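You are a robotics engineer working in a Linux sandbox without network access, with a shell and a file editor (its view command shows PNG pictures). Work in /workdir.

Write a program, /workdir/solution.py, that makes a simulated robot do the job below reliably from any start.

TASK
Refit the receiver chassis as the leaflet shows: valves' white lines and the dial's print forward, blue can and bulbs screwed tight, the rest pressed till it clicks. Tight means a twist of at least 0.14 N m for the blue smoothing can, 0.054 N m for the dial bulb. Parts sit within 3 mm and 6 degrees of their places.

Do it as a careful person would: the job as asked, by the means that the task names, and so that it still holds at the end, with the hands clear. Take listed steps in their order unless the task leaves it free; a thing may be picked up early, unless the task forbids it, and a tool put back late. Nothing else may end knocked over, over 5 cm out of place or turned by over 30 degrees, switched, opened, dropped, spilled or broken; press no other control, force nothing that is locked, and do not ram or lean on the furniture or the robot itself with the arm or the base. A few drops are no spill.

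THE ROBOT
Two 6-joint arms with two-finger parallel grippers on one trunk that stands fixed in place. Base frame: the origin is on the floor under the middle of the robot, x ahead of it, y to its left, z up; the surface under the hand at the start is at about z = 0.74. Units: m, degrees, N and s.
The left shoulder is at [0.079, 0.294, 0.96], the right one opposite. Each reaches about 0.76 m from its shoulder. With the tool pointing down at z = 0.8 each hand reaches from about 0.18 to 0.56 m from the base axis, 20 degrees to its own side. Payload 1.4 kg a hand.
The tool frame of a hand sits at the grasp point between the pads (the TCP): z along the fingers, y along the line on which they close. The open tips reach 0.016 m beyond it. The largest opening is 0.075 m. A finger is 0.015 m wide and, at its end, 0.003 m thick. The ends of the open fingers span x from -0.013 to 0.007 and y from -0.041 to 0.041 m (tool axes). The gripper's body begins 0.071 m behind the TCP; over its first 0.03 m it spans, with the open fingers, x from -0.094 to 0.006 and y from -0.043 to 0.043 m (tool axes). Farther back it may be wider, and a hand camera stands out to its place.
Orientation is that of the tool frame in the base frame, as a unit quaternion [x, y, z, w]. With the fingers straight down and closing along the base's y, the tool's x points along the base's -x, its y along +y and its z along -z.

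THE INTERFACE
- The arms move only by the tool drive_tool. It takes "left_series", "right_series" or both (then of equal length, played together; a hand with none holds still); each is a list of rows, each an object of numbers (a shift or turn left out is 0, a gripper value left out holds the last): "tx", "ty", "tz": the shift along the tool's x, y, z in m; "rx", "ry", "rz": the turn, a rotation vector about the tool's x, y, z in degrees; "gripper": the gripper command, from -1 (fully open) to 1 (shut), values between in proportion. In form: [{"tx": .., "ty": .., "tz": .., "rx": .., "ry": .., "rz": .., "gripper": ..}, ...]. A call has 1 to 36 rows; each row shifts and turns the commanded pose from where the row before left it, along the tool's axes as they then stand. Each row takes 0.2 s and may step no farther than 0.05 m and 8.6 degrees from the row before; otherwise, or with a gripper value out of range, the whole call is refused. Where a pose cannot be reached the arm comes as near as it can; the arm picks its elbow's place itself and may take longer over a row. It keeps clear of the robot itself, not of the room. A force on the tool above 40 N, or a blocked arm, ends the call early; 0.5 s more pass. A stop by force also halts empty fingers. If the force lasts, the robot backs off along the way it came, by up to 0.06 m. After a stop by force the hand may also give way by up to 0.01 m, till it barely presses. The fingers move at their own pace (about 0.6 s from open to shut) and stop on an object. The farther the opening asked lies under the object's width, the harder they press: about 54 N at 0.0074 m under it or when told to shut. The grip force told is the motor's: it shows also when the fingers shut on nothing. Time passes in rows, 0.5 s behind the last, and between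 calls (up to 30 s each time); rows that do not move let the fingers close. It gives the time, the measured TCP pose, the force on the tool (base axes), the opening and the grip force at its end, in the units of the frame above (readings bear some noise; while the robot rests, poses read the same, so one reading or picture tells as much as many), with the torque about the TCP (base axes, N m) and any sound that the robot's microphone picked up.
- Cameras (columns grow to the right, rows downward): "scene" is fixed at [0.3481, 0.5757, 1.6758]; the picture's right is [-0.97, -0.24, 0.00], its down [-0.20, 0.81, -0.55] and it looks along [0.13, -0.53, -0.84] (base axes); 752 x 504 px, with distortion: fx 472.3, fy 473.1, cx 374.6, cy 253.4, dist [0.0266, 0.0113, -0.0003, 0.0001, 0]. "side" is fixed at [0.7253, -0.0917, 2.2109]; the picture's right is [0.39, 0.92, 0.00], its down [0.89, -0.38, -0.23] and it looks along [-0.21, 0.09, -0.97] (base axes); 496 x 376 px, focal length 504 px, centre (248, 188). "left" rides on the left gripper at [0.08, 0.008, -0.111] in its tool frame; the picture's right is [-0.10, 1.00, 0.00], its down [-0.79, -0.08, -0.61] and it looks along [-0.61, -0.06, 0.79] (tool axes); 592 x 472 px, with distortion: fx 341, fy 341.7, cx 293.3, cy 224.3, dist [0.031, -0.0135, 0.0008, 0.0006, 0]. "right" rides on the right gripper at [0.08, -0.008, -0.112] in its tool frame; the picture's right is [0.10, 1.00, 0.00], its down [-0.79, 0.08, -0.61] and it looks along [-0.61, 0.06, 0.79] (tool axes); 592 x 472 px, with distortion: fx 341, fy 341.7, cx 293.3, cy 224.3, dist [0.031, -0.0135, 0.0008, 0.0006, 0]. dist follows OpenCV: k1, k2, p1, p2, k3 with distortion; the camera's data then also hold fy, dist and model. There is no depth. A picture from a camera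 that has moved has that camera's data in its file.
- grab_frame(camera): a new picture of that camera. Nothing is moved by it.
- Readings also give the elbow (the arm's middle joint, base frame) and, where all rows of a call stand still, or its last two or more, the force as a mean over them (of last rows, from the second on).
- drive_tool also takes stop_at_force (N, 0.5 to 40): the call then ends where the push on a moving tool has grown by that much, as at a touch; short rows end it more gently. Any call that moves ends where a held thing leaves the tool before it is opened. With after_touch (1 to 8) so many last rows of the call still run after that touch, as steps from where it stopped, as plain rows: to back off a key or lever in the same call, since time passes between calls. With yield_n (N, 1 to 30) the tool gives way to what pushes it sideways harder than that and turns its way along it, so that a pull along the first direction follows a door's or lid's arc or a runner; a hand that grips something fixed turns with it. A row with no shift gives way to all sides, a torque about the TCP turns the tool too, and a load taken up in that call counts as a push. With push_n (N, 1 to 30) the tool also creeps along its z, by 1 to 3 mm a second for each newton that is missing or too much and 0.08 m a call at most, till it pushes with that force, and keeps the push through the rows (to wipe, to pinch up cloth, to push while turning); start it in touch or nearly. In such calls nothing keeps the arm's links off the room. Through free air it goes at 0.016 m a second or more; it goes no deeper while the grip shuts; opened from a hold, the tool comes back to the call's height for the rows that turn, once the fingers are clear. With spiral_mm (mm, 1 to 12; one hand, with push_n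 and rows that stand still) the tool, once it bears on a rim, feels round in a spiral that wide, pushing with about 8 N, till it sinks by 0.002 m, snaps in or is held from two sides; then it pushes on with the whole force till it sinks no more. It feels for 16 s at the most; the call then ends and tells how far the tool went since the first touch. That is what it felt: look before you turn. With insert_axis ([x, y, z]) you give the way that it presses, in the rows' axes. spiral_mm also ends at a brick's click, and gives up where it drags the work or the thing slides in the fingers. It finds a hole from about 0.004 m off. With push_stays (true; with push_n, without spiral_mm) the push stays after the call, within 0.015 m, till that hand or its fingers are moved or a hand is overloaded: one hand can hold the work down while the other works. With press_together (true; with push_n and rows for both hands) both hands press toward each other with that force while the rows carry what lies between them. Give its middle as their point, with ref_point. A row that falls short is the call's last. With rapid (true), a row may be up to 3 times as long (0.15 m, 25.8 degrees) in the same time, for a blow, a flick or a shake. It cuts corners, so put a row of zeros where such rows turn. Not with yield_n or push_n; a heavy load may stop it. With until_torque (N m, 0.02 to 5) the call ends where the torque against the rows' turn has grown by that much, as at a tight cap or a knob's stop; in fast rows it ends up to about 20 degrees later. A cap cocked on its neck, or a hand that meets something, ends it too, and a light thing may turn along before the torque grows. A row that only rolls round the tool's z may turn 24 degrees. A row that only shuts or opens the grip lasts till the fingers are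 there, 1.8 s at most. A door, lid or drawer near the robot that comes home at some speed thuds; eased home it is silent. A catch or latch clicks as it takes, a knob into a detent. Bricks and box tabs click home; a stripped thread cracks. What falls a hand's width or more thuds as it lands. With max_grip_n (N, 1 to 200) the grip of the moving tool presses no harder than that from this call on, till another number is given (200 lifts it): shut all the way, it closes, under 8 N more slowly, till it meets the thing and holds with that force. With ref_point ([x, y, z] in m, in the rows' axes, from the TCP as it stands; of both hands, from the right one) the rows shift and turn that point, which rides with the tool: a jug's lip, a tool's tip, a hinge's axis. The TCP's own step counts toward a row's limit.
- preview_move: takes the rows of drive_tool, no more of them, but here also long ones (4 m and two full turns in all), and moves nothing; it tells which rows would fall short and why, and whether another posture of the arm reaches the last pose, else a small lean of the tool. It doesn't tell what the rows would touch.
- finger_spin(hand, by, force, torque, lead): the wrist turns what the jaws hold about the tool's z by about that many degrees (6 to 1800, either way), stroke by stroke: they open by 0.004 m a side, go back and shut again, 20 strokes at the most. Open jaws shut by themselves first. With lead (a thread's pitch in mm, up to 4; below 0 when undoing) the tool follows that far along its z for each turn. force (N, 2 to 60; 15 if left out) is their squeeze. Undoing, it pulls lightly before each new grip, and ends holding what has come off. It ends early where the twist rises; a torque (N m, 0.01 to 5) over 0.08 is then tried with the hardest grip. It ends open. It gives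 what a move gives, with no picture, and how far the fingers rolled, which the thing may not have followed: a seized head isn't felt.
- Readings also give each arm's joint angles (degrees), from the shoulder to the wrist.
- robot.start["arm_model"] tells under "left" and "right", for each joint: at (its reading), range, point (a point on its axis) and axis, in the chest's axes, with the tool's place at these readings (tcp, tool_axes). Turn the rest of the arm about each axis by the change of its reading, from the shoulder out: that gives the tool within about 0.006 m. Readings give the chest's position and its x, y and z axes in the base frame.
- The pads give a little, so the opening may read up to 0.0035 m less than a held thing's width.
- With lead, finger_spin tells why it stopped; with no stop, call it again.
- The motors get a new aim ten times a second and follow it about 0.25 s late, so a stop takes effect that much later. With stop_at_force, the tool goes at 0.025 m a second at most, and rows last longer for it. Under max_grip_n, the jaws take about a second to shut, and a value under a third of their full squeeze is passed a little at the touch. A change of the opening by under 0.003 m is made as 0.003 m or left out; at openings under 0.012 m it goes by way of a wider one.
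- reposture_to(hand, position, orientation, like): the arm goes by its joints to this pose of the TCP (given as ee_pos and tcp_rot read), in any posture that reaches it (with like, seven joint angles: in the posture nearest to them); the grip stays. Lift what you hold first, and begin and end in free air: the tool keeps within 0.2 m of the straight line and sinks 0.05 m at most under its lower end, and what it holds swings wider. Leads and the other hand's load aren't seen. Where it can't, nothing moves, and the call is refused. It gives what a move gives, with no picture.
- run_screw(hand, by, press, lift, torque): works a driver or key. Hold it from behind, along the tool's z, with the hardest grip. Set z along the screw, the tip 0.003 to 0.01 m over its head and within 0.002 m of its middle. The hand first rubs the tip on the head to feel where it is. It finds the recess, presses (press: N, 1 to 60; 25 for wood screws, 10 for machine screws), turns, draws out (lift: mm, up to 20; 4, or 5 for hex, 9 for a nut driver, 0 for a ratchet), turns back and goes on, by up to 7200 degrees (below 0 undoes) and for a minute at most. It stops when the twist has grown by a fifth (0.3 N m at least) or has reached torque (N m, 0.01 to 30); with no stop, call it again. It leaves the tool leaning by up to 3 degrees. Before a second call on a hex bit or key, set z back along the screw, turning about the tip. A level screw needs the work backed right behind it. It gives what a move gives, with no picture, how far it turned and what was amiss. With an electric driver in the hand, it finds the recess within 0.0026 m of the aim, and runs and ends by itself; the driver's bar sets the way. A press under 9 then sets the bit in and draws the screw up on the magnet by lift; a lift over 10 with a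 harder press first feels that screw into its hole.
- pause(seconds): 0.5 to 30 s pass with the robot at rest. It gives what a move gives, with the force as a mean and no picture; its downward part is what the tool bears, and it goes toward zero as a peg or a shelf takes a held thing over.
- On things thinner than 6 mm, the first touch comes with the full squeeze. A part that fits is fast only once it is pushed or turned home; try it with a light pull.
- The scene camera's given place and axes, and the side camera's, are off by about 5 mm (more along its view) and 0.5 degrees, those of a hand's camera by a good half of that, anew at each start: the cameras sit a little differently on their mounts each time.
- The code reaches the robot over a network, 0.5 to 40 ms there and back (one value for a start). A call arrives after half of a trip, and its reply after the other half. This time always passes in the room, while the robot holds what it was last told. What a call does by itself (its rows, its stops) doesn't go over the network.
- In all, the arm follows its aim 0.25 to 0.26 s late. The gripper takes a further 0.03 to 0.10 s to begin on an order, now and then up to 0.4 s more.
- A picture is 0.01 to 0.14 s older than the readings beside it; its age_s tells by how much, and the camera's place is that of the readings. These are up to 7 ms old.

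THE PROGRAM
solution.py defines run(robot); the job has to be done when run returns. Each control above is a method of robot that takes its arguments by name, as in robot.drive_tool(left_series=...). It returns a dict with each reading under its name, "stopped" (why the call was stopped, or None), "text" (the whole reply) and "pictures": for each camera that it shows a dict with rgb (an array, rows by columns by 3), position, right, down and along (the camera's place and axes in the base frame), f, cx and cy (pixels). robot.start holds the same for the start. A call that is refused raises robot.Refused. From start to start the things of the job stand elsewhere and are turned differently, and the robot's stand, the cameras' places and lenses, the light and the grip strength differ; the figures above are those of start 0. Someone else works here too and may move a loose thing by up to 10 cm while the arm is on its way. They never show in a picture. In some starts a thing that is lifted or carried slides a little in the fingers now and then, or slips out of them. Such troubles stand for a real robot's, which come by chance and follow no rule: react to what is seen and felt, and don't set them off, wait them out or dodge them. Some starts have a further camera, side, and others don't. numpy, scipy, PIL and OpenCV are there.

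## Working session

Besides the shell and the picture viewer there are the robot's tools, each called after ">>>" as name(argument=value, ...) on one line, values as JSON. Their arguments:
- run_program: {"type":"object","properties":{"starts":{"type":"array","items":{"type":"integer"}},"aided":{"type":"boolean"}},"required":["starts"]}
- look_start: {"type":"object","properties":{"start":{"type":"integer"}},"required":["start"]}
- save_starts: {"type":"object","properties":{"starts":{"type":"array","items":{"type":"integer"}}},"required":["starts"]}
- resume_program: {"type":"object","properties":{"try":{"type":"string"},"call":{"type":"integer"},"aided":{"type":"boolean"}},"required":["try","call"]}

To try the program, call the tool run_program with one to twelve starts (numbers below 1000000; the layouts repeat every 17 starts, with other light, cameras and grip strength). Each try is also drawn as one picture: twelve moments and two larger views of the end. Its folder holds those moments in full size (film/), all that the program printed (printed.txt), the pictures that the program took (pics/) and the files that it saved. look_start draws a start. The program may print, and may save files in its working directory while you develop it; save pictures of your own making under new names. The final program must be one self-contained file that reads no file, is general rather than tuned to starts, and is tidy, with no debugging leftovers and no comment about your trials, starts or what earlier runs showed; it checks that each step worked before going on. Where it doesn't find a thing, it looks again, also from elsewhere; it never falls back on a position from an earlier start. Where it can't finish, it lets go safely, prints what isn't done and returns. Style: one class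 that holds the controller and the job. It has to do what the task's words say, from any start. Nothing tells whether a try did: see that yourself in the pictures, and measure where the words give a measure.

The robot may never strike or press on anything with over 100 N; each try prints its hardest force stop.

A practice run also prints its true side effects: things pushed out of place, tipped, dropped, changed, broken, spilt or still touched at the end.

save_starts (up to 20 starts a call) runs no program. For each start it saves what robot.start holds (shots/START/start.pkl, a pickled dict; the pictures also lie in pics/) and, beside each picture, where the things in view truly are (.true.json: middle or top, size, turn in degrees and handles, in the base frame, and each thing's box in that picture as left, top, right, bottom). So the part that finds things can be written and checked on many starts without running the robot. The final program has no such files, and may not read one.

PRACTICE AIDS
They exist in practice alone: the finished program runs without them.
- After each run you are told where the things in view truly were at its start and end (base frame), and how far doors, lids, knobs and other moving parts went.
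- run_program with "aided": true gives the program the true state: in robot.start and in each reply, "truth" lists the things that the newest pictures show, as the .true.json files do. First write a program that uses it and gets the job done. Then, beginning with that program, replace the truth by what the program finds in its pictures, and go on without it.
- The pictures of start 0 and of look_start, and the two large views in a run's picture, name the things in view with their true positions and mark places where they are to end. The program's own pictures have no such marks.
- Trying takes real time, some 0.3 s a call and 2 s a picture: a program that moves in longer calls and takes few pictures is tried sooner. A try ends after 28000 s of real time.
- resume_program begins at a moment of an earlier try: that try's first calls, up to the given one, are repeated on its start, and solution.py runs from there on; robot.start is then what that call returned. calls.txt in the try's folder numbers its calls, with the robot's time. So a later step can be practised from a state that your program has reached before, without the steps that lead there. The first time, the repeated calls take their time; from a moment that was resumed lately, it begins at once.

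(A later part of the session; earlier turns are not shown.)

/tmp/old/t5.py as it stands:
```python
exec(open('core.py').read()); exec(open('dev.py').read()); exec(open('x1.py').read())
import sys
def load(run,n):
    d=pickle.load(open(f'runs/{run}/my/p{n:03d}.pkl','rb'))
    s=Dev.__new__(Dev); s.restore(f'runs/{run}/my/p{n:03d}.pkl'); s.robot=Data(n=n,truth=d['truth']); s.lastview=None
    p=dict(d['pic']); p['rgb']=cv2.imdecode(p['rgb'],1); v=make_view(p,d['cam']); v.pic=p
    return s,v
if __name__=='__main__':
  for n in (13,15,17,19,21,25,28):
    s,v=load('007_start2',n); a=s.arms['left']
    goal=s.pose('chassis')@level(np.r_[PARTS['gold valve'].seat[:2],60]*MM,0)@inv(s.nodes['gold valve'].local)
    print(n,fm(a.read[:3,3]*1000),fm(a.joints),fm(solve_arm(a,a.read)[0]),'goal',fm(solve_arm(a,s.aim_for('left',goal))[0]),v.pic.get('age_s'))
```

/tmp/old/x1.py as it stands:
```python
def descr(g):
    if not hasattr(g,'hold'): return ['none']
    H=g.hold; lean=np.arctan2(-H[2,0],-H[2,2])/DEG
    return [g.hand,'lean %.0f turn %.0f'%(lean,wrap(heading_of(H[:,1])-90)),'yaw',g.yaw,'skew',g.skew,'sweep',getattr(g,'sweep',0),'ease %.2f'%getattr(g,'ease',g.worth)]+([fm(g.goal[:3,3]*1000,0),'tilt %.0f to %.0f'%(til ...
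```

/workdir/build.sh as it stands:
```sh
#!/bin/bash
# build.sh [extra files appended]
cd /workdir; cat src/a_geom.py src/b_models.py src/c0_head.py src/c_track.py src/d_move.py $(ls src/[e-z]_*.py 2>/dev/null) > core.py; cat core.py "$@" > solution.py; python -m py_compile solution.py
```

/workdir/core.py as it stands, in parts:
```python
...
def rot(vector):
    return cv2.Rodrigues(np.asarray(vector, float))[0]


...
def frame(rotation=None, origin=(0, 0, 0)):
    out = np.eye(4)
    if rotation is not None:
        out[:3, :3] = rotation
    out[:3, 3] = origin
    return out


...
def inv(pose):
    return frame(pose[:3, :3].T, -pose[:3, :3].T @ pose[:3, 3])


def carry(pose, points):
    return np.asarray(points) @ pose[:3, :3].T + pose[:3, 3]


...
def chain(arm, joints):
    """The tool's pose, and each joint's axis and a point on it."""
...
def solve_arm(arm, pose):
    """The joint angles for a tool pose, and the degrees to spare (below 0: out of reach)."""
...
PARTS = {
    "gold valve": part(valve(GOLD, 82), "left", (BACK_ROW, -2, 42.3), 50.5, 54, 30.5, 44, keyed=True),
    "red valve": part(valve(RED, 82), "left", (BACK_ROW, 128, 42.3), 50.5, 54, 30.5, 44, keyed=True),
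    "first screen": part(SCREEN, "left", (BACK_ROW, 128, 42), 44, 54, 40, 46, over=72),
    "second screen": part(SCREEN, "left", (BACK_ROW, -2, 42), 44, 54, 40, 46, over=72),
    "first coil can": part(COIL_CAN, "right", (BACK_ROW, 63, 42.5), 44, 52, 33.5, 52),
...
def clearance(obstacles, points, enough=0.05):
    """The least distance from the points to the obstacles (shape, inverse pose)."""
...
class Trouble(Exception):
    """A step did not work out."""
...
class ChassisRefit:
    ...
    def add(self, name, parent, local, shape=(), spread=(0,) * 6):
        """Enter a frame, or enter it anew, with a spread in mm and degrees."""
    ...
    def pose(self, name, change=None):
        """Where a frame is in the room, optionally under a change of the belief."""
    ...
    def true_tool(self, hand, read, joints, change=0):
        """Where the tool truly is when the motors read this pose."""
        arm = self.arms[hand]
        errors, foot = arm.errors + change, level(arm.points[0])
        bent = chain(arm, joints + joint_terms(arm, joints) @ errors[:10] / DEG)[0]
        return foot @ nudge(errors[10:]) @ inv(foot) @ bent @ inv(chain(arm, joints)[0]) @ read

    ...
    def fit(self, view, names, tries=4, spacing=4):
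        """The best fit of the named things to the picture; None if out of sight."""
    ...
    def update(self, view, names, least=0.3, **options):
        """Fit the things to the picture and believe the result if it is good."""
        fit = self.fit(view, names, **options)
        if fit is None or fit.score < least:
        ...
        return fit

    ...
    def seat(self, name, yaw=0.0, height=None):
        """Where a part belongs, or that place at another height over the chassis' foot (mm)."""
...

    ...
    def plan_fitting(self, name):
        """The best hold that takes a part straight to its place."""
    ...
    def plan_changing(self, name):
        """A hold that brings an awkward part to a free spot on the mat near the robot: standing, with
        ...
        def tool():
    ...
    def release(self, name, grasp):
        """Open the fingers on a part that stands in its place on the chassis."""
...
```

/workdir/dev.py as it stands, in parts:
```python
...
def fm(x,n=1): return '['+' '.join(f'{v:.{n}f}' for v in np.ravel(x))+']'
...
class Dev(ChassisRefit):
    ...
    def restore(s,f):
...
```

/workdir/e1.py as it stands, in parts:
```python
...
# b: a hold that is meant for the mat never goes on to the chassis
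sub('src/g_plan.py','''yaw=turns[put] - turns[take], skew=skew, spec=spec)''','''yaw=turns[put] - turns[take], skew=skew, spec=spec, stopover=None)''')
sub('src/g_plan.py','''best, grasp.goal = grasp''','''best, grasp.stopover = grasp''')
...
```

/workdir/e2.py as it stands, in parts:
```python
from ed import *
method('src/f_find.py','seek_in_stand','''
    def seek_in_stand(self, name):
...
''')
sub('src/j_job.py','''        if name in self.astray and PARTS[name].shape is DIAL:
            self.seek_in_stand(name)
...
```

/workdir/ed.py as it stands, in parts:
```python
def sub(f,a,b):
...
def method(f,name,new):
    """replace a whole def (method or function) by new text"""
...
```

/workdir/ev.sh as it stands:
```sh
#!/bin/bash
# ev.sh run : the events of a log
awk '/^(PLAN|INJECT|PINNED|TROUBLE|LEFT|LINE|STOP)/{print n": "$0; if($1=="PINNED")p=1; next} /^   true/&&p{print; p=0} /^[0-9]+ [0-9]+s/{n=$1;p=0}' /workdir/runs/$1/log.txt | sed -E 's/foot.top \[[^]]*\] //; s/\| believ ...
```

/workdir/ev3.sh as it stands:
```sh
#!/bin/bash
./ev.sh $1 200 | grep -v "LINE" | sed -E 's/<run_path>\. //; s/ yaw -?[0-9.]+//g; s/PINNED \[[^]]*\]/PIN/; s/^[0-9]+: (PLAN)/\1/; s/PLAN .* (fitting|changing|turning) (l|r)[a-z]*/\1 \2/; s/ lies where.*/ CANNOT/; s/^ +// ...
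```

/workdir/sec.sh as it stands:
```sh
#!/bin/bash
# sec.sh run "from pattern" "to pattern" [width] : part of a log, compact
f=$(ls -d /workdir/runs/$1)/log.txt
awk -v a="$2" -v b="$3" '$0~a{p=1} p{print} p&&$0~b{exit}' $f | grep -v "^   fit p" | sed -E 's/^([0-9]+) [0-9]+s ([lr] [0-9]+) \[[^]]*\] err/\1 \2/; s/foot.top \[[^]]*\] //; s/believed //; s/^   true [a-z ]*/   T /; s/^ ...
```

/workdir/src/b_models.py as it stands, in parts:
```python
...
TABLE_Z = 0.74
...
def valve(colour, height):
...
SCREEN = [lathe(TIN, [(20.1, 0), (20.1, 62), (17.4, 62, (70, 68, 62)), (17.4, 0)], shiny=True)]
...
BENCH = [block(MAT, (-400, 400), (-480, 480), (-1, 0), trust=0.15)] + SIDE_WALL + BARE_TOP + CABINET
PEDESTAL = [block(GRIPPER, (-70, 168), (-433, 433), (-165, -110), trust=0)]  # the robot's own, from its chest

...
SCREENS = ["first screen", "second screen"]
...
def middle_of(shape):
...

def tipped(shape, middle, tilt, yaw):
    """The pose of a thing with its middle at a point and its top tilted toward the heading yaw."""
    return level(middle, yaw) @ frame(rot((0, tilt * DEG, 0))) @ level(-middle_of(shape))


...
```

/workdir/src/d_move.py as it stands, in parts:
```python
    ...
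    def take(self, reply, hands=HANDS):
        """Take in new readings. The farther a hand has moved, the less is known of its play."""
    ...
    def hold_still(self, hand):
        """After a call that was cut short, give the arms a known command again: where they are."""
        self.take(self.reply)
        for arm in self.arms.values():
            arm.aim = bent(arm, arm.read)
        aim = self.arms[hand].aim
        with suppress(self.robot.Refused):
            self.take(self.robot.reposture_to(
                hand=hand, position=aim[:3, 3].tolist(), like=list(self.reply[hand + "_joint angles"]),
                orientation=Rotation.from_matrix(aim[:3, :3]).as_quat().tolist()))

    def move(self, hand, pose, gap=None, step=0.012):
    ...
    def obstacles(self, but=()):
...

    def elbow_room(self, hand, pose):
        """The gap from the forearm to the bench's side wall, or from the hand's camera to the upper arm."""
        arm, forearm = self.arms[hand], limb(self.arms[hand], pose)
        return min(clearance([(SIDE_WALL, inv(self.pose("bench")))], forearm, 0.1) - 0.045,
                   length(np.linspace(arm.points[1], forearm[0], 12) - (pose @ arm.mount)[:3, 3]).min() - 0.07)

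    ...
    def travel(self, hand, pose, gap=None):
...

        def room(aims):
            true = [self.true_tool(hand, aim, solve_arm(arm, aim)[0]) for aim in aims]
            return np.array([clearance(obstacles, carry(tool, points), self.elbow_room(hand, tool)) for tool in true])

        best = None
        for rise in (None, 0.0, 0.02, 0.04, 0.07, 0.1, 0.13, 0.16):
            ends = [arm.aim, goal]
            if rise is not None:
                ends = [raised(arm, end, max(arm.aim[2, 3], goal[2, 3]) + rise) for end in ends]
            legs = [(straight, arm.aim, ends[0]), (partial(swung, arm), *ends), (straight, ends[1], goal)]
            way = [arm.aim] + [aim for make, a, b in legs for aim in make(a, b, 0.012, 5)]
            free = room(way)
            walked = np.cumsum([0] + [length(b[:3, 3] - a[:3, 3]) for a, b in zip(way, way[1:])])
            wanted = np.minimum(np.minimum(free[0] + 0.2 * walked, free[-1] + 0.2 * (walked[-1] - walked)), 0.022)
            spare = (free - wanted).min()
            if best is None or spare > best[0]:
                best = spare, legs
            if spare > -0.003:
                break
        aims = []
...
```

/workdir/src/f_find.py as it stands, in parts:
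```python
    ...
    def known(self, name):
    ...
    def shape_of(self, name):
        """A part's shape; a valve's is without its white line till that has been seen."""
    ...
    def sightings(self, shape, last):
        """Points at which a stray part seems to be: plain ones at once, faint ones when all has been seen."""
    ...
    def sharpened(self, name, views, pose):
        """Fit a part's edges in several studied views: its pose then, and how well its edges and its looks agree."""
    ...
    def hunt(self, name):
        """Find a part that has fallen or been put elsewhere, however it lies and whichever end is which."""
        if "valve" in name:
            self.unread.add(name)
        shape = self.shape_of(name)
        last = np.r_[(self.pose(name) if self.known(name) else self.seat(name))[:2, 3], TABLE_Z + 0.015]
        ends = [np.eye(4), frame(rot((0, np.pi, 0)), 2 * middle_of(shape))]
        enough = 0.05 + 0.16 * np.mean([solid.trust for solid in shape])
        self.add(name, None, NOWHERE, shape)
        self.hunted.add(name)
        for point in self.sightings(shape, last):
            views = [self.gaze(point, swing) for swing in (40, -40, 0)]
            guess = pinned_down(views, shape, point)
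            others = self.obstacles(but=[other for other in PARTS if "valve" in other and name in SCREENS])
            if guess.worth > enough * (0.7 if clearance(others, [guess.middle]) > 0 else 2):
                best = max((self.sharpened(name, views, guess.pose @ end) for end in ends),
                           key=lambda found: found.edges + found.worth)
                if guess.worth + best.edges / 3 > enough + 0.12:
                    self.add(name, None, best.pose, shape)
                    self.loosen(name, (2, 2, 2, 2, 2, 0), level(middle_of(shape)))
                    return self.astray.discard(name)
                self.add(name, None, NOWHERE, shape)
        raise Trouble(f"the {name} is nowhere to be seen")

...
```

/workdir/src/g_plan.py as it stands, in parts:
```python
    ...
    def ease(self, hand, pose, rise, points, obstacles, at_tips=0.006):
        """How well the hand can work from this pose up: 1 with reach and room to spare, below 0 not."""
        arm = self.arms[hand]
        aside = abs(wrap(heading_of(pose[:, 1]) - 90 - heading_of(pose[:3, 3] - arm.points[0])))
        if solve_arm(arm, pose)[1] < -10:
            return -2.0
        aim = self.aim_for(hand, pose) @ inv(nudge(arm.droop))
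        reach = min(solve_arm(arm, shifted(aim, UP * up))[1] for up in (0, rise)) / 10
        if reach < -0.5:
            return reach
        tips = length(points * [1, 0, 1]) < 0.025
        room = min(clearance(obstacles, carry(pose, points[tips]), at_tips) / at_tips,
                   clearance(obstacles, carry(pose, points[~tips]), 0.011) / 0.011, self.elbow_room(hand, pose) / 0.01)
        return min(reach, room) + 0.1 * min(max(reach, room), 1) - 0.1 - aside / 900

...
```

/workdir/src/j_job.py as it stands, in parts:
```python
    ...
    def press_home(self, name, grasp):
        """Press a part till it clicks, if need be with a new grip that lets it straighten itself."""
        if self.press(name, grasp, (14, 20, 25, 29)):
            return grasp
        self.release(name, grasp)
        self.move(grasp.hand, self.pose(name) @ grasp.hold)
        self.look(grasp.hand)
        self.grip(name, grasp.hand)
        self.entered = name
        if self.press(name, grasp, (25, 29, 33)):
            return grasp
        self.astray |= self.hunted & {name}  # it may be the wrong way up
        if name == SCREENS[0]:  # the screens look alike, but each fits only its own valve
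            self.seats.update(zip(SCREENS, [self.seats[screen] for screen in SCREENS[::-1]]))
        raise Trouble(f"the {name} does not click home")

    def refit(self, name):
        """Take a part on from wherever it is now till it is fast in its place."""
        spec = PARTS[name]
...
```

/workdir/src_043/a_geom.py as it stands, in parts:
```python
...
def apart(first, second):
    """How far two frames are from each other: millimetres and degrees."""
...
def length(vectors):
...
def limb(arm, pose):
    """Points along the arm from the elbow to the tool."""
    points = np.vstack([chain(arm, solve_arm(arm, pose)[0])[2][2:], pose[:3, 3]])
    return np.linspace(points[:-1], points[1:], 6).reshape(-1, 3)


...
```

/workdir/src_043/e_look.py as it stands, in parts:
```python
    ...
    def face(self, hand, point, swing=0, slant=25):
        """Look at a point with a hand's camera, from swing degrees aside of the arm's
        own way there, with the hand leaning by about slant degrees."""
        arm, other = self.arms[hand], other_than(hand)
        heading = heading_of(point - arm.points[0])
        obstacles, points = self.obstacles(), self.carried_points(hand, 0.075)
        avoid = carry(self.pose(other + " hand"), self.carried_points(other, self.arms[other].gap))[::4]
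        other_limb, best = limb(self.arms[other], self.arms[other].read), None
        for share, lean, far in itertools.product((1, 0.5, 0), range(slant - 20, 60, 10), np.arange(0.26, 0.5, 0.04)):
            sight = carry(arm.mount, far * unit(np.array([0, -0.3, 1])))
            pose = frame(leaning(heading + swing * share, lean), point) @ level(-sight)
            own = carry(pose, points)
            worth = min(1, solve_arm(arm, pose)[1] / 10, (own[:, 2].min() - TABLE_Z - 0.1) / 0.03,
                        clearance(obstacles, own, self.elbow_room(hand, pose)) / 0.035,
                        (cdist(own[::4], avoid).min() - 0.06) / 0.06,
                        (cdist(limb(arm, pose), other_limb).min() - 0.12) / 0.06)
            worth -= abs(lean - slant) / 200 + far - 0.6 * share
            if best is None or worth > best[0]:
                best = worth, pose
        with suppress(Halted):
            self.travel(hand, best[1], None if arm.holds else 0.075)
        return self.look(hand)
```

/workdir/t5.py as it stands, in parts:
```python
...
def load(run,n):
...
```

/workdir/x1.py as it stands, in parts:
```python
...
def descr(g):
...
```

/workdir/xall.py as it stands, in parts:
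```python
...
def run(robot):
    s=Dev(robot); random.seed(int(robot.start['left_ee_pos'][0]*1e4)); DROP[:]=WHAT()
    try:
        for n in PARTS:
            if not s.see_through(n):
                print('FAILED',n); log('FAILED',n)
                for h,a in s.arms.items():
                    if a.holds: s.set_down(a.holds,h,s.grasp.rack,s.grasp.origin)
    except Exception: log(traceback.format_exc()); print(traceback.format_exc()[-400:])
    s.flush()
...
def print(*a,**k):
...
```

View /workdir/v/a.png

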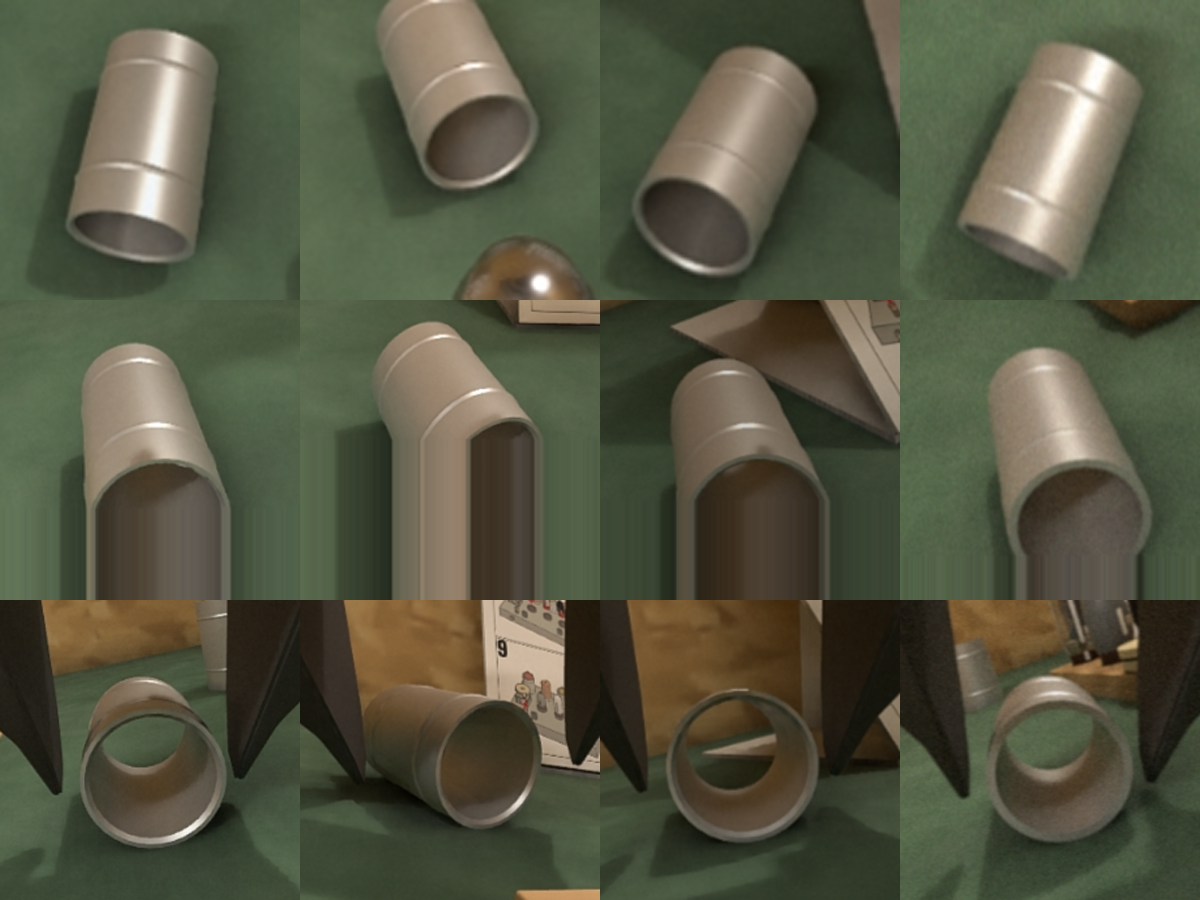

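```bash
cd /workdir && grep -m2 "^STOP right" runs/044_start69/log.txt | cut -c1-330; cat > t48.py <<'E'
from t5 import *
import glob
def calls(run):
    C=[]
    with open(f'runs/{run}/my/calls.pkl','rb') as h:
        try:
            while 1: C.append(pickle.load(h))
        except EOFError: return C
def show(run,ns):
    A=pickle.load(open(glob.glob(f'runs/{run}/my/ck*.pkl')[0],'rb'))['arms']
    for c in calls(run):
        if c['n'] in ns:
            a=A[c['h']]
            for k in ('read','aim'):
                pts=chain(a,solve_arm(a,c[k])[0])[2]
                print(c['n'],c['h'][0],k,fm(c[k][:3,3]*1000,0),fm(solve_arm(a,c[k])[0],0),'cam',fm(carry(c[k],(.088,0,-.121))*1000,0),'elbow',fm(pts[2]*1000,0),'wrist',fm(pts[3]*1000,0),fm(pts[4]*1000,0))
if __name__=='__main__': show(sys.argv[1],range(int(sys.argv[2]),int(sys.argv[3])))
E
python t48.py 044_start69 697 710
```

```text
STOP right hand out of reach, approached as far as the arm can: row 10 (row 10: the arm would meet the robot's body; short by 0.005 m and 3.0 degrees) stops so far: 4
STOP right hand out of reach, approached as far as the arm can: row 10 (row 10: the arm would meet the robot's body; short by 0.015 m and 3.0 degrees) stops so far: 4
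697 r read [299 -72 885] [41 23 98 58 93 34] cam [207 -79 1003] elbow [153 -220 1203] wrist [336 -63 1127] [366 -36 1053]
697 r aim [300 -71 886] [41 23 98 58 93 34] cam [208 -78 1004] elbow [154 -219 1203] wrist [336 -62 1128] [367 -36 1054]
699 r read [325 -67 894] [42 37 76 74 89 -5] cam [278 -120 1026] elbow [195 -180 1170] wrist [380 -15 1126] [402 4 1048]
699 r aim [324 -67 892] [42 38 76 74 89 -5] cam [278 -120 1024] elbow [195 -180 1169] wrist [381 -14 1124] [402 5 1045]
702 r read [320 -66 842] [50 4 149 -20 112 19] cam [181 -120 850] elbow [86 -269 1223] wrist [190 -144 1031] [242 -81 1010]
702 r aim [307 -73 839] [52 2 155 -27 114 22] cam [166 -123 839] elbow [79 -276 1224] wrist [172 -159 1020] [223 -95 1003]
705 r read [322 -66 896] [50 -6 143 -4 112 19] cam [183 -120 904] elbow [56 -305 1223] wrist [192 -143 1085] [244 -81 1064]
705 r aim [322 -66 897] [50 -6 143 -4 112 19] cam [182 -120 904] elbow [55 -306 1223] wrist [192 -143 1086] [244 -81 1064]
706 r read [258 -313 977] [-3 -17 119 67 89 -6] cam [148 -318 1078] elbow [2 -297 1212] wrist [254 -310 1221] [307 -312 1156]
706 r aim [258 -312 977] [-3 -17 119 67 90 -6] cam [148 -317 1078] elbow [2 -297 1212] wrist [254 -309 1221] [307 -311 1156]
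```

```bash
cd /workdir && cat > e3.py <<'E'
from ed import *
sub('src/b_models.py','(-433, 433), (-165, -110)','(-433, 433), (-300, -110)')
sub('src/b_models.py','''def tipped(shape''','''def upended(shape, pose):
    """A thing's pose with its ends changed over."""
    return pose @ frame(rot((0, np.pi, 0)), 2 * middle_of(shape))


def tipped(shape''')
sub('src/f_find.py','''        shape = self.shape_of(name)
        last = np.r_[(self.pose(name) if self.known(name) else self.seat(name))[:2, 3], TABLE_Z + 0.015]
        ends = [np.eye(4), frame(rot((0, np.pi, 0)), 2 * middle_of(shape))]
''','''        shape, last = self.shape_of(name), self.pose(name) if self.known(name) else self.seat(name)
''')
sub('src/f_find.py','''self.sightings(shape, last):''','''self.sightings(shape, np.r_[last[:2, 3], TABLE_Z + 0.015]):''')
sub('src/f_find.py','''                best = max((self.sharpened(name, views, guess.pose @ end) for end in ends),
                           key=lambda found: found.edges + found.worth)
''','''                ways = sorted([guess.pose, upended(shape, guess.pose)], key=lambda pose: -pose[:, 2] @ last[:, 2])
                if shape is SCREEN:  # its ends look alike: they are taken to lie as they did
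                    ways.pop()
                best = max((self.sharpened(name, views, way) for way in ways), key=lambda fit: fit.edges + fit.worth)
''')
sub('src/j_job.py','''        self.astray |= self.hunted & {name}  # it may be the wrong way up
        if name == SCREENS[0]:  # the screens look alike, but each fits only its own valve
            self.seats.update(zip(SCREENS, [self.seats[screen] for screen in SCREENS[::-1]]))
        raise Trouble(f"the {name} does not click home")
''','''        self.release(name, grasp)
        self.think_again(name)
        raise Trouble(f"the {name} does not click home")

    def think_again(self, name):
        """Doubt a part that does not click: after a fall it may be the wrong way up, and
        the screens, which look alike from either end, each fit only their own valve."""
        if name not in SCREENS:
            self.astray |= self.hunted & {name}
        elif name in self.hunted:
            self.nodes[name].local = upended(SCREEN, self.nodes[name].local)
        elif name == SCREENS[0]:
            self.seats.update(zip(SCREENS, [self.seats[screen] for screen in SCREENS[::-1]]))
''')
E
python e3.py && ./build.sh && grep -n "=== " runs/044_start6[469]/log.txt | grep -i "screen" | grep "press\|hunt" | awk -F'[/:]' '{print $2,$5}' | awk '{c[$1]++; if(c[$1]<5)print}'; cat > t49.py <<'E'
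from t5 import *
log=lambda *a:0
for run,ck,n in (('044_start64',115,'first screen'),('044_start66',189,'second screen'),('044_start69',163,'second screen')):
    import glob
    ck=min((int(p.split('ck')[1][:-4]) for p in glob.glob(f'runs/{run}/my/ck*.pkl')),key=lambda k:abs(k-ck))
    s=Dev.__new__(Dev); s.restore(f'runs/{run}/my/ck{ck}.pkl')
    s.add(n,'chassis',inv(s.pose('chassis'))@upended(SCREEN,s.seat(n)),SCREEN)
    for a in s.arms.values(): a.holds=None
    for _ in range(3):
        t=time.time(); g=s.plan_fitting(n); print(run,'fit',*descr(g),'%.0fs'%(time.time()-t))
        if g.ease>.1: break
        g=s.plan_changing(n); print('  chg',g.spec.grip,g.spec.endwise,*descr(g),'%.0fs'%(time.time()-t)); s.add(n,None,g.stopover,SCREEN)
E
python t49.py
```

```text
044_start64 === hunt first screen (call 76)
044_start64 === press first screen (call 104)
044_start64 === press first screen (call 112)
044_start64 === hunt first screen (call 122)
044_start66 === press first screen (call 82)
044_start66 === hunt second screen (call 111)
044_start66 === press second screen (call 178)
044_start66 === press second screen (call 186)
044_start69 === press first screen (call 83)
044_start69 === hunt second screen (call 104)
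044_start69 === press second screen (call 151)
044_start69 === press second screen (call 159)
044_start64 fit right lean -70 turn -75 yaw -15.0 skew 0 sweep 0 ease -0.59 1s
  chg 46 False right lean -130 turn -8 yaw -172.5 skew 0 sweep 0 ease 0.91 [298 71 760] tilt 90 to -44 4s
044_start64 fit right lean 50 turn -180 yaw 210.0 skew 0 sweep 0 ease 0.89 2s
044_start66 fit right lean -60 turn 15 yaw -120.0 skew 0 sweep 0 ease -1.04 1s
  chg 46 False right lean -130 turn -8 yaw -172.5 skew 0 sweep 0 ease 0.91 [298 71 760] tilt 90 to -44 4s
044_start66 fit right lean 50 turn 172 yaw -150.0 skew 0 sweep 0 ease 0.89 2s
044_start69 fit right lean -60 turn -68 yaw -30.0 skew 0 sweep 0 ease -0.63 1s
  chg 46 False right lean -130 turn -8 yaw -172.5 skew 0 sweep 0 ease 0.91 [298 71 760] tilt 90 to -44 3s
044_start69 fit right lean 50 turn -180 yaw 202.5 skew 0 sweep 0 ease 0.89 2s
```

```bash
cd /workdir && sed -i 's/        for n in PARTS:$/        for n in ORDER():/' xall.py && cat > xw.py <<'E'
def WHAT(): return list(SCREENS)
def ORDER(): return list(PARTS)[:4]
E
./build.sh dev.py x1.py xall.py xw.py
```

```text
(no output)
```

>>> run_program(starts=[64,69,71,72], aided=true)

```text
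start 64: the program ran to its end; ended at 866 s after 313 calls; force stops 0; side effects: none; picture: runs/045_start64/film.png
truly, at the start (base frame, m): receiver chassis middle [0.554, -0.007, 0.784], turned -92.0 degrees; black dial glass middle [0.423, -0.4, 0.774], turned -174.0 degrees; red valve middle [0.452, 0.22, 0.787], turned -58.0 degrees; gold valve middle [0.388, 0.212, 0.787], turned -118.0 degrees; grey valve middle [0.443, 0.286, 0.783], turned -73.0 degrees; glass valve middle [0.507, 0.294, 0.792], turned -98.0 degrees; black valve middle [0.515, 0.229, 0.789], turned -43.0 degrees; cream tuning drum middle [0.38, 0.278, 0.758], turned -83.0 degrees; copper coil can middle [0.574, -0.225, 0.779], turned -84.0 degrees; silver valve screen middle [0.478, 0.399, 0.771], turned -114.0 degrees; copper coil can middle [0.581, -0.291, 0.779], turned -84.0 degrees; silver valve screen middle [0.682, 0.31, 0.771], turned -80.0 degrees; blue smoothing can middle [0.518, -0.297, 0.781], turned -84.0 degrees; green voltage plug middle [0.511, -0.232, 0.758], turned -84.0 degrees; dial bulb middle [0.447, -0.238, 0.761], turned -84.0 degrees; dial bulb middle [0.454, -0.304, 0.761], turned -84.0 degrees
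truly, at the end (base frame, m): receiver chassis middle [0.554, -0.007, 0.784], turned -92.0 degrees; black dial glass middle [0.423, -0.4, 0.774], turned -174.0 degrees; red valve middle [0.626, 0.119, 0.823], turned -92.0 degrees; gold valve middle [0.621, -0.011, 0.823], turned -91.0 degrees; grey valve middle [0.443, 0.286, 0.783], turned -73.0 degrees; glass valve middle [0.507, 0.294, 0.792], turned -98.0 degrees; black valve middle [0.515, 0.229, 0.789], turned -43.0 degrees; cream tuning drum middle [0.38, 0.278, 0.758], turned -83.0 degrees; copper coil can middle [0.574, -0.225, 0.779], turned -84.0 degrees; silver valve screen middle [0.626, 0.119, 0.813], turned -11.0 degrees; copper coil can middle [0.581, -0.291, 0.779], turned -84.0 degrees; silver valve screen middle [0.622, -0.011, 0.813], turned 132.0 degrees; blue smoothing can middle [0.518, -0.297, 0.781], turned -84.0 degrees; green voltage plug middle [0.511, -0.232, 0.758], turned -84.0 degrees; dial bulb middle [0.447, -0.238, 0.761], turned -84.0 degrees; dial bulb middle [0.454, -0.304, 0.761], turned -84.0 degrees

start 69: the program ran to its end; ended at 610 s after 231 calls; force stops 0; side effects: none; picture: runs/045_start69/film.png
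truly, at the start (base frame, m): receiver chassis middle [0.557, -0.008, 0.784], turned -89.0 degrees; black dial glass middle [0.464, -0.386, 0.774], turned 177.0 degrees; red valve middle [0.506, 0.225, 0.787], turned -75.0 degrees; gold valve middle [0.443, 0.235, 0.787], turned -135.0 degrees; grey valve middle [0.517, 0.29, 0.783], turned -90.0 degrees; glass valve middle [0.58, 0.279, 0.792], turned -115.0 degrees; black valve middle [0.569, 0.214, 0.789], turned -60.0 degrees; cream tuning drum middle [0.454, 0.3, 0.758], turned -100.0 degrees; copper coil can middle [0.619, -0.232, 0.779], turned -94.0 degrees; silver valve screen middle [0.448, 0.388, 0.771], turned -89.0 degrees; copper coil can middle [0.615, -0.298, 0.779], turned -94.0 degrees; silver valve screen middle [0.666, 0.339, 0.771], turned -96.0 degrees; blue smoothing can middle [0.551, -0.294, 0.781], turned -94.0 degrees; green voltage plug middle [0.555, -0.228, 0.758], turned -94.0 degrees; dial bulb middle [0.491, -0.224, 0.761], turned -94.0 degrees; dial bulb middle [0.487, -0.29, 0.761], turned -94.0 degrees
truly, at the end (base frame, m): receiver chassis middle [0.557, -0.008, 0.784], turned -89.0 degrees; black dial glass middle [0.464, -0.386, 0.774], turned 177.0 degrees; red valve middle [0.623, 0.121, 0.823], turned -90.0 degrees; gold valve middle [0.625, -0.009, 0.823], turned -89.0 degrees; grey valve middle [0.517, 0.29, 0.783], turned -90.0 degrees; glass valve middle [0.58, 0.279, 0.792], turned -115.0 degrees; black valve middle [0.569, 0.214, 0.789], turned -60.0 degrees; cream tuning drum middle [0.454, 0.301, 0.758], turned -100.0 degrees; copper coil can middle [0.619, -0.232, 0.779], turned -94.0 degrees; silver valve screen middle [0.623, 0.121, 0.813], turned -69.0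 degrees; copper coil can middle [0.615, -0.298, 0.779], turned -94.0 degrees; silver valve screen middle [0.625, -0.009, 0.813], turned -39.0 degrees; blue smoothing can middle [0.551, -0.294, 0.781], turned -94.0 degrees; green voltage plug middle [0.555, -0.228, 0.758], turned -94.0 degrees; dial bulb middle [0.491, -0.224, 0.761], turned -94.0 degrees; dial bulb middle [0.487, -0.29, 0.761], turned -94.0 degrees

start 71: the program ran to its end; ended at 1017 s after 370 calls; force stops 0; side effects: none; picture: runs/045_start71/film.png
truly, at the start (base frame, m): receiver chassis middle [0.606, -0.011, 0.784], turned -93.0 degrees; black dial glass middle [0.503, -0.393, 0.774], turned -169.0 degrees; red valve middle [0.507, 0.234, 0.787], turned -70.0 degrees; gold valve middle [0.443, 0.24, 0.787], turned -130.0 degrees; grey valve middle [0.513, 0.3, 0.783], turned -85.0 degrees; glass valve middle [0.577, 0.294, 0.792], turned -110.0 degrees; black valve middle [0.571, 0.228, 0.789], turned -55.0 degrees; cream tuning drum middle [0.449, 0.306, 0.758], turned -95.0 degrees; copper coil can middle [0.58, -0.235, 0.779], turned -90.0 degrees; silver valve screen middle [0.517, 0.415, 0.771], turned -97.0 degrees; copper coil can middle [0.58, -0.301, 0.779], turned -90.0 degrees; silver valve screen middle [0.626, 0.412, 0.771], turned -108.0 degrees; blue smoothing can middle [0.516, -0.301, 0.781], turned -90.0 degrees; green voltage plug middle [0.516, -0.235, 0.758], turned -90.0 degrees; dial bulb middle [0.452, -0.235, 0.761], turned -90.0 degrees; dial bulb middle [0.452, -0.301, 0.761], turned -90.0 degrees
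truly, at the end (base frame, m): receiver chassis middle [0.606, -0.011, 0.784], turned -93.0 degrees; black dial glass middle [0.503, -0.393, 0.774], turned -169.0 degrees; red valve middle [0.679, 0.114, 0.823], turned -94.0 degrees; gold valve middle [0.673, -0.016, 0.823], turned -93.0 degrees; grey valve middle [0.512, 0.3, 0.783], turned -85.0 degrees; glass valve middle [0.576, 0.294, 0.792], turned -110.0 degrees; black valve middle [0.57, 0.228, 0.789], turned -55.0 degrees; cream tuning drum middle [0.449, 0.306, 0.758], turned -95.0 degrees; copper coil can middle [0.58, -0.235, 0.779], turned -90.0 degrees; silver valve screen middle [0.679, 0.114, 0.813], turned 125.0 degrees; copper coil can middle [0.58, -0.301, 0.779], turned -90.0 degrees; silver valve screen middle [0.673, -0.016, 0.813], turned 169.0 degrees; blue smoothing can middle [0.516, -0.301, 0.781], turned -90.0 degrees; green voltage plug middle [0.516, -0.235, 0.758], turned -90.0 degrees; dial bulb middle [0.452, -0.235, 0.761], turned -90.0 degrees; dial bulb middle [0.452, -0.301, 0.761], turned -90.0 degrees

start 72: the program ran to its end; ended at 816 s after 316 calls; force stops 20, the hardest at 50 N; side effects: none; picture: runs/045_start72/film.png
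truly, at the start (base frame, m): receiver chassis middle [0.532, 0.009, 0.784], turned -89.0 degrees; black dial glass middle [0.522, -0.401, 0.774], turned -149.0 degrees; red valve middle [0.518, 0.227, 0.787], turned -67.0 degrees; gold valve middle [0.454, 0.228, 0.787], turned -127.0 degrees; grey valve middle [0.52, 0.292, 0.783], turned -82.0 degrees; glass valve middle [0.584, 0.291, 0.792], turned -107.0 degrees; black valve middle [0.582, 0.225, 0.789], turned -52.0 degrees; cream tuning drum middle [0.457, 0.294, 0.758], turned -92.0 degrees; copper coil can middle [0.594, -0.228, 0.779], turned -102.0 degrees; silver valve screen middle [0.495, 0.378, 0.771], turned -117.0 degrees; copper coil can middle [0.58, -0.293, 0.779], turned -102.0 degrees; silver valve screen middle [0.698, 0.261, 0.771], turned -55.0 degrees; blue smoothing can middle [0.518, -0.28, 0.781], turned -102.0 degrees; green voltage plug middle [0.531, -0.215, 0.758], turned -102.0 degrees; dial bulb middle [0.468, -0.202, 0.761], turned -102.0 degrees; dial bulb middle [0.455, -0.267, 0.761], turned -102.0 degrees
truly, at the end (base frame, m): receiver chassis middle [0.523, 0.012, 0.784], turned -86.0 degrees; black dial glass middle [0.522, -0.401, 0.774], turned -149.0 degrees; red valve middle [0.582, 0.144, 0.823], turned -87.0 degrees; gold valve middle [0.591, 0.015, 0.823], turned -86.0 degrees; grey valve middle [0.536, 0.274, 0.783], turned -74.0 degrees; glass valve middle [0.599, 0.281, 0.792], turned -99.0 degrees; black valve middle [0.607, 0.215, 0.789], turned -44.0 degrees; cream tuning drum middle [0.472, 0.267, 0.758], turned -84.0 degrees; copper coil can middle [0.594, -0.228, 0.779], turned -102.0 degrees; silver valve screen middle [0.582, 0.144, 0.813],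 turned -6.0 degrees; copper coil can middle [0.58, -0.293, 0.779], turned -102.0 degrees; silver valve screen middle [0.793, 0.288, 0.759], turned -59.0 degrees; blue smoothing can middle [0.518, -0.28, 0.781], turned -102.0 degrees; green voltage plug middle [0.531, -0.215, 0.758], turned -102.0 degrees; dial bulb middle [0.468, -0.202, 0.761], turned -102.0 degrees; dial bulb middle [0.455, -0.267, 0.761], turned -102.0 degrees
FAILED second screen
```

```bash
cd /workdir; for s in 64 69 71 72; do echo "## $s"; ./ev3.sh 045_start$s | sed 's/STOP stops so far: [0-9]* stopped in row/S/g' | cut -c1-900; done
```

```text
## 64
67: INJECT first screen [479 400 817];82: PIN 0.88 [413 359 760] t90/-150;T [410 360 760] tilt 90 ;fitting l 70 turn 165 0.94;112: TROUBLE first screen does not click home;fitting l -80 turn -165 -0.62;changing l 140 turn 22 0.35 [298 71 760] tilt 90 to -44;143: PIN 0.71 [314 39 760] t90/136;T [310 39 760] tilt 90 ;fitting l 70 turn 172 0.48;165: LEFT first screen snap;
174: INJECT second screen [684 311 793];189: PIN 0.81 [641 314 760] t90/174;T [637 313 760] tilt 90 ;fitting l 110 turn -158 -0.50;changing l 120 turn 165 0.78 [298 71 760] tilt 90 to -44;216: PIN 0.68 [325 51 761] t90/135;T [321 51 760] tilt 90 ;fitting r 60 turn -165 0.89;249: S 17 (right hand): the arm was blocked; the command;251: S 13 (right hand): the arm was blocked; the command;254: TROUBLE second screen does not click home;fitting r -70 turn 98 -0.62;changing r -130 turn 165 0.91 [298 71 760] tilt 90 to -44;288: PIN 0.73 [321 50 760] t93/136;T [316 51 760] tilt 90 ;fitting r 50 turn -172 0.89;312: LEFT second screen snap;

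## 69
75: INJECT first screen [446 392 870];89: PIN 0.82 [383 350 759] t87/-148;T [384 347 760] tilt 90 ;fitting l -40 turn -180 0.09;changing l -40 turn -180 0.93 [320 50 740] tilt 0 to 0;fitting l 35 turn 112 1.00;127: LEFT first screen snap;
136: INJECT second screen [661 345 852];150: PIN 0.96 [720 338 759] t90/173;T [719 334 760] tilt 90 ;fitting l -0 turn -180 -2.00;changing l 140 turn -165 0.99 [298 71 760] tilt 90 to -44;163: STOP heard: thud stopped in row 13 (left hand): the held thing left the tool; the com;178: PIN 0.66 [642 190 760] t90/-155;T [641 186 759] tilt 90 ;fitting l 110 turn 158 -0.62;changing l 110 turn 158 0.49 [298 71 760] tilt 90 to -44;205: PIN 0.71 [322 49 760] t93/136;T [320 48 760] tilt 90 ;fitting r 50 turn -172 0.89;230: LEFT second screen snap;

## 71
73: INJECT first screen [521 416 834];88: PIN 0.81 [490 401 759] t90/-155;T [484 400 760] tilt 90 ;fitting l 90 turn 165 -0.14;changing l 90 turn 165 0.99 [298 71 760] tilt 90 to -44;117: PIN 0.66 [323 52 760] t90/136;T [318 51 760] tilt 90 ;fitting l 70 turn -180 0.35;147: TROUBLE first screen does not click home;fitting l -70 turn 120 -0.78;changing l -130 turn 120 0.87 [327 80 760] tilt 90 to -104;180: PIN 0.65 [299 53 761] t90/77;T [294 54 760] tilt 90 ;fitting l 60 turn -158 0.94;204: LEFT first screen snap;
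213: INJECT second screen [628 414 831];228: PIN 0.78 [583 412 760] t90/180;T [578 412 760] tilt 90 ;fitting l 120 turn -165 -0.57;changing l 110 turn -165 0.99 [298 71 760] tilt 90 to -44;255: PIN 0.56 [334 62 760] t90/135;T [330 61 760] tilt 90 ;fitting r 60 turn -158 0.89;292: S 16 (right hand): the arm was blocked; the command;299: S 17 (right hand): the arm was blocked; the command;301: S 13 (right hand): the arm was blocked; the command;304: TROUBLE second screen does not click home;fitting l -0 turn -180 -2.00;changing r -120 turn 165 0.60 [298 71 760] tilt 90 to -44;342: PIN 0.70 [320 51 762] t93/138;T [315 51 760] tilt 90 ;fitting r 60 turn -165 0.90;369: LEFT second screen snap;

## 72
79: INJECT first screen [500 373 834];94: PIN 0.80 [422 359 761] t90/-170;T [417 363 760] tilt 90 ;fitting l 70 turn -180 -0.20;changing l 80 turn 165 1.00 [298 71 760] tilt 90 to -44;119: PIN 0.70 [317 47 760] t90/138;T [311 49 759] tilt 90 ;fitting l 70 turn -180 0.16;143: S 12 (left hand): the arm was blocked; the commande;150: S 12 (left hand): the arm was blocked; the commande;152: S 12 (left hand): the arm was blocked; the commande;155: TROUBLE first screen does not click home;fitting l -0 turn -180 -2.00;changing l -130 turn 150 0.87 [327 80 760] tilt 90 to -104;195: PIN 0.72 [325 48 761] t90/76;T [321 51 760] tilt 90 ;fitting l 60 turn -158 0.94;215: LEFT first screen snap;
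224: INJECT second screen [705 260 845];238: PIN 0.83 [755 296 760] t90/-145;T [750 299 760] tilt 90 ;fitting l 40 turn 135 -0.51;changing l -20 turn -158 -0.12 [320 50 740] tilt 0 to 0;250: TROUBLE fingers do not get to the second screen;fitting l -30 turn -52 -0.73;changing l -10 turn -158 -0.02 [320 50 740] tilt 0 to 0;270: TROUBLE fingers do not get to the second screen;fitting l 40 turn 135 -0.61;changing l 80 turn 90 -0.14 [298 71 760] tilt 90 to -44;285: TROUBLE second screen is not where it was;285: STOP left : row 4 (row 4: joint 3 at its end (1 is at the shoulder); short by 0.017 m;291: STOP left : row 3 (row 3: joint 3 at its end (1 is at the shoulder); short by 0.004 m;291: STOP stops so far: 6, the hardest at 50 N stopped (left hand): the force on the tool ;294: TROUBLE left arm was stopped on its way;294: STOP left : row 2 (row 2: joint 3 at its end (1 is at the shoulder); 
```

```bash
cd /workdir && ./sec.sh 045_start72 "^PLAN second screen changing left lean -20" "^297 " 150 | grep -v "^===" | cut -c1-150 | awk 'NR<14 || NR>40' | head -50; ls runs/045_start72/my | grep "^o2[4-9]" | tr '\n' ' '; ls runs/045_start72/film
```

```text
PLAN second screen changing left lean -20 turn -158 yaw 217 skew 0 sweep 0 ease -.12 [320 50 740] tilt 0 to 0
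240 l 24 z842.8 [-.7 -.5 -.3 .1 -.1 -.2] F [-0 -0 -0] [.02 .00 .04] gap 54.0 .0  
 p241l second screen .84 in hand [73.4 35.0 40.8]
242 l 14 z811.6 [23.2 -4.8 58.9 -1.7 -7.8 -.8] F [-8 2 12] [-.87 1.42 -.45] gap 54.0 .0  
 p243l second screen .45 in hand [46.8 42.7 3.0]
244 l 7 z810.2 [23.4 -2.9 58.6 -1.9 -8.4 -.1] F [-7 1 9] [-.63 .94 -.35] gap 54.0 .0  
 p245l second screen .52 in hand [46.5 41.1 6.4]
246 l 7 z811.0 [23.6 -4.1 60.6 -1.9 -8.3 -.7] F [-3 2 10] [-.84 1.39 -.45] gap 54.0 .0  
 p247l second screen .53 in hand [46.1 43.2 6.1]
248 l 7 z811.1 [23.8 -5.0 60.6 -1.9 -8.0 -.7] F [-3 1 10] [-.82 1.42 -.40] gap 54.0 .2  
 p249l second screen .53 in hand [46.1 43.5 5.7]
250 l 7 z811.3 [23.6 -4.8 60.7 -2.0 -8.2 -.5] F [-4 1 10] [-.79 1.18 -.38] gap 54.0 .0  
 p251l second screen .53 in hand [46.6 43.4 5.8]
279 l 43 z838.4 [-.2 -.4 -4.7 .0 .3 -.1] F [0 -0 1] [.02 -.03 .04] gap 54.0 .0  
 p280l second screen .77 in hand [-17.8 -85.7 10.4]
281 l 14 z804.2 [7.5 -1.2 47.0 1.5 -7.6 -.9] F [-7 -2 8] [-.02 .05 .00] gap 53.6 .1  {'the left forearm leant on something, up to 6 N': ''}
 p282l second screen .82 in hand [-22.4 -52.4 6.6]
283 l 8 z785.5 [8.7 1.8 33.1 1.4 -5.5 .4] F [2 1 1] [-.08 .12 .01] gap 53.6 .1  
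 p284l second screen .37 in hand [-17.2 -42.8 1.2]
285 l 10 z826.9 [31.7 -.3 128.9 4.6 -21.9 -2.7] F [-2 0 11] [-.11 .07 -.01] gap 52.9 .1  
IMPATIENT
 p288l second screen .00 in hand [-36.9 -52.3 .0]
TROUBLE <run_path>.Trouble: the second screen is not where it was
STOP left hand out of reach, approached as far as the arm can: row 4 (row 4: joint 3 at its end (1 is at the shoulder); short by .017 m and 2.0 degree
291 l 25 z884.3 [8.0 3.4 -48.7 3.2 -11.7 .6] F [22 4 1] [-.09 .04 -.02] gap 53.4 .0  
STOP left hand out of reach, approached as far as the arm can: row 3 (row 3: joint 3 at its end (1 is at the shoulder); short by .004 m and 3.0 degree
STOP stops so far: 6, the hardest at 50 N stopped (left hand): the force on the tool passed its limit at 40 N (the readings are from after the stop); 
294 l 35 z771.2 [505.3 -3.3 -205.6 29.4 -89.9 -99.8] F [-98 -13 43] [.92 .96 .42] gap 52.5 .1 stopped (left hand): the force on the tool passed its li
TROUBLE <run_path>.Halted: the left arm was stopped on its way
STOP left hand out of reach, approached as far as the arm can: row 2 (row 2: joint 3 at its end (1 is at the shoulder); short by .009 m and 1.0 degree
STOP stops so far: 8, the hardest at 50 N stopped (left hand): the force on the tool passed its limit at 40 N (the readings are from after the stop); 
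297 l 27 z773.4 [-7.1 -.3 -158.0 .8 -3.6 -2.2] F [-59 -9 37] [.25 1.21 -.27] gap 52.5 .0 stopped (left hand): the force on the tool passed its limit a
o241.jpg o243.jpg o245.jpg o247.jpg o249.jpg o251.jpg o256.jpg o257.jpg o259.jpg o261.jpg o263.jpg o265.jpg o267.jpg o269.jpg o271.jpg o276.jpg o277.jpg o280.jpg o282.jpg o284.jpg o286.jpg o288.jpg 00_0s.png
01_31s.png
02_63s.png
03_108s.png
04_139s.png
05_182s.png
06_246s.png
07_326s.png
08_393s.png
09_576s.png
10_708s.png
11_816s.png
```

View /workdir/runs/045_start72/film.png

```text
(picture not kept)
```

```bash
cd /workdir && cat > e4.py <<'E'
from ed import *
sub('src/a_geom.py','''    """Points along the arm from the elbow to the tool."""''','''    """Points along the arm from the elbow to the tool, six for each link."""''')
sub('src/a_geom.py','np.linspace(points[:-1], points[1:], 6).reshape','np.linspace(points[:-1], points[1:], 6, axis=1).reshape')
method('src/d_move.py','elbow_room','''
    def elbow_room(self, hand, pose, obstacles):
        """The gap from the forearm and wrist to the obstacles, or from the hand's camera to the upper arm."""
        arm, forearm = self.arms[hand], limb(self.arms[hand], pose)[:12]
        return min(clearance(obstacles, forearm, 0.1) - 0.045,
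                   length(np.linspace(arm.points[1], forearm[0], 12) - (pose @ arm.mount)[:3, 3]).min() - 0.07)
''')
sub('src/d_move.py','''            true = [self.true_tool(hand, aim, solve_arm(arm, aim)[0]) for aim in aims]
            return np.array([clearance(obstacles, carry(tool, points), self.elbow_room(hand, tool)) for tool in true])
''','''            tool = self.true_tool(hand, aim, solve_arm(arm, aim)[0])
            return clearance(obstacles, carry(tool, points), self.elbow_room(hand, tool, obstacles))
''')
sub('src/d_move.py','def room(aims):','def room(aim):')
sub('src/d_move.py','free = room(way)','free = np.array([room(aim) for aim in way])')
sub('src/e_look.py','self.elbow_room(hand, pose))','self.elbow_room(hand, pose, obstacles))')
sub('src/g_plan.py','''0.011) / 0.011, self.elbow_room(hand, pose) / 0.01)''','''0.011) / 0.011,
                   self.elbow_room(hand, pose, obstacles) / 0.01)''')
sub('src/d_move.py','''        aim = self.arms[hand].aim
        with suppress(self.robot.Refused):
            self.take(self.robot.reposture_to(
                hand=hand, position=aim[:3, 3].tolist(), like=list(self.reply[hand + "_joint angles"]),
                orientation=Rotation.from_matrix(aim[:3, :3]).as_quat().tolist()))
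''','''        arm, joints = self.arms[hand], np.zeros(7)
        joints[arm.real] = solve_arm(arm, arm.aim)[0]
        with suppress(self.robot.Refused):
            self.take(self.robot.reposture_to(hand=hand, position=arm.aim[:3, 3].tolist(), like=joints.tolist(),
                                              orientation=Rotation.from_matrix(arm.aim[:3, :3]).as_quat().tolist()))
''')
E
python e4.py && ./build.sh && cat > t45.py <<'E'
from t48 import *
log=lambda *a:0
for run in sorted(glob.glob('runs/042*')+glob.glob('runs/044*')+glob.glob('runs/045*')):
    cks=sorted(int(p.split('ck')[1][:-4]) for p in glob.glob(f'{run}/my/ck*.pkl')); D=[]; s=Dev.__new__(Dev); k0=None; E=[]
    for c in calls(run[5:]):
        k=max([k for k in cks if k<=c['n']] or cks[:1])
        if k!=k0: s.restore(f'{run}/my/ck{k}.pkl'); k0=k; obs=s.obstacles()
        D.append((s.elbow_room(c['h'],c['read'],obs)*1000,c['n'])); e=apart(c['read'],c['aim'])[0]
        if e>14 and length(c['F'])<9 and 'stopped' not in c['text']: E.append('%d:%.0f'%(c['n'],e))
    D.sort(); print(run[5:],' '.join('%.0f@%d'%d for d in D[:4]),'|',*E[:12])
E
python t45.py
```

```text
042_start39 33@476 33@483 34@482 34@480 | 35:15 75:20 124:16 293:15 361:18 363:14
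042_start42 10@560 11@558 11@556 11@561 | 35:20 56:15 80:19 102:19 121:21 142:16 168:17 195:15 263:15 268:15 279:14 290:16
042_start44 16@564 16@566 17@570 17@568 | 37:18 56:14 100:30 106:20 151:16 172:17 195:15 218:15 253:16 258:15 263:15 268:15
042_start57 8@502 8@504 8@506 9@508 | 35:15 58:15 101:15 124:17 178:14
042_start58 3@503 3@505 3@507 3@497 | 39:17 103:14 126:16 169:15 382:14
042_start60 12@515 14@519 14@517 14@520 | 35:16 105:18 128:17 151:15 402:15
042_start62 0@70 1@72 3@76 3@74 | 37:23 53:223 80:223 159:15 180:14 203:18 228:20 252:15 345:17 368:14 482:14 488:14
042_start63 14@514 14@513 16@511 17@509 | 39:20 86:15 106:16 133:18 160:14 181:16 206:16 227:15 302:15 314:17 315:14 320:15
044_start64 8@91 8@89 8@93 8@1063 | 31:15 161:20 256:14 302:28 306:17 383:28 389:20 428:28 432:17 565:20
044_start66 10@945 10@933 11@942 12@935 | 33:18 165:23 169:22 278:27 282:27 290:15 393:17 441:16 477:17 523:15 543:15 623:14
044_start69 27@117 27@119 28@115 33@878 | 33:17 146:26 150:17 273:14 322:29 326:20 371:28 375:20 405:15 702:15 710:23 718:21
044_start70 14@623 15@625 16@621 16@626 | 33:14 118:15 139:16 187:15 335:15 336:18
045_start64 12@90 12@86 13@88 22@295 | 31:19 235:26 239:16
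045_start69 -11@154 -11@160 -10@162 -9@156 | 35:17 123:15 166:367 226:15
045_start71 10@236 11@234 12@232 18@94 | 35:20 57:16 134:14 198:19 280:25 288:17 363:18
045_start72 -2@281 1@306 1@309 1@312 | 39:14 139:18 210:15 283:34
```

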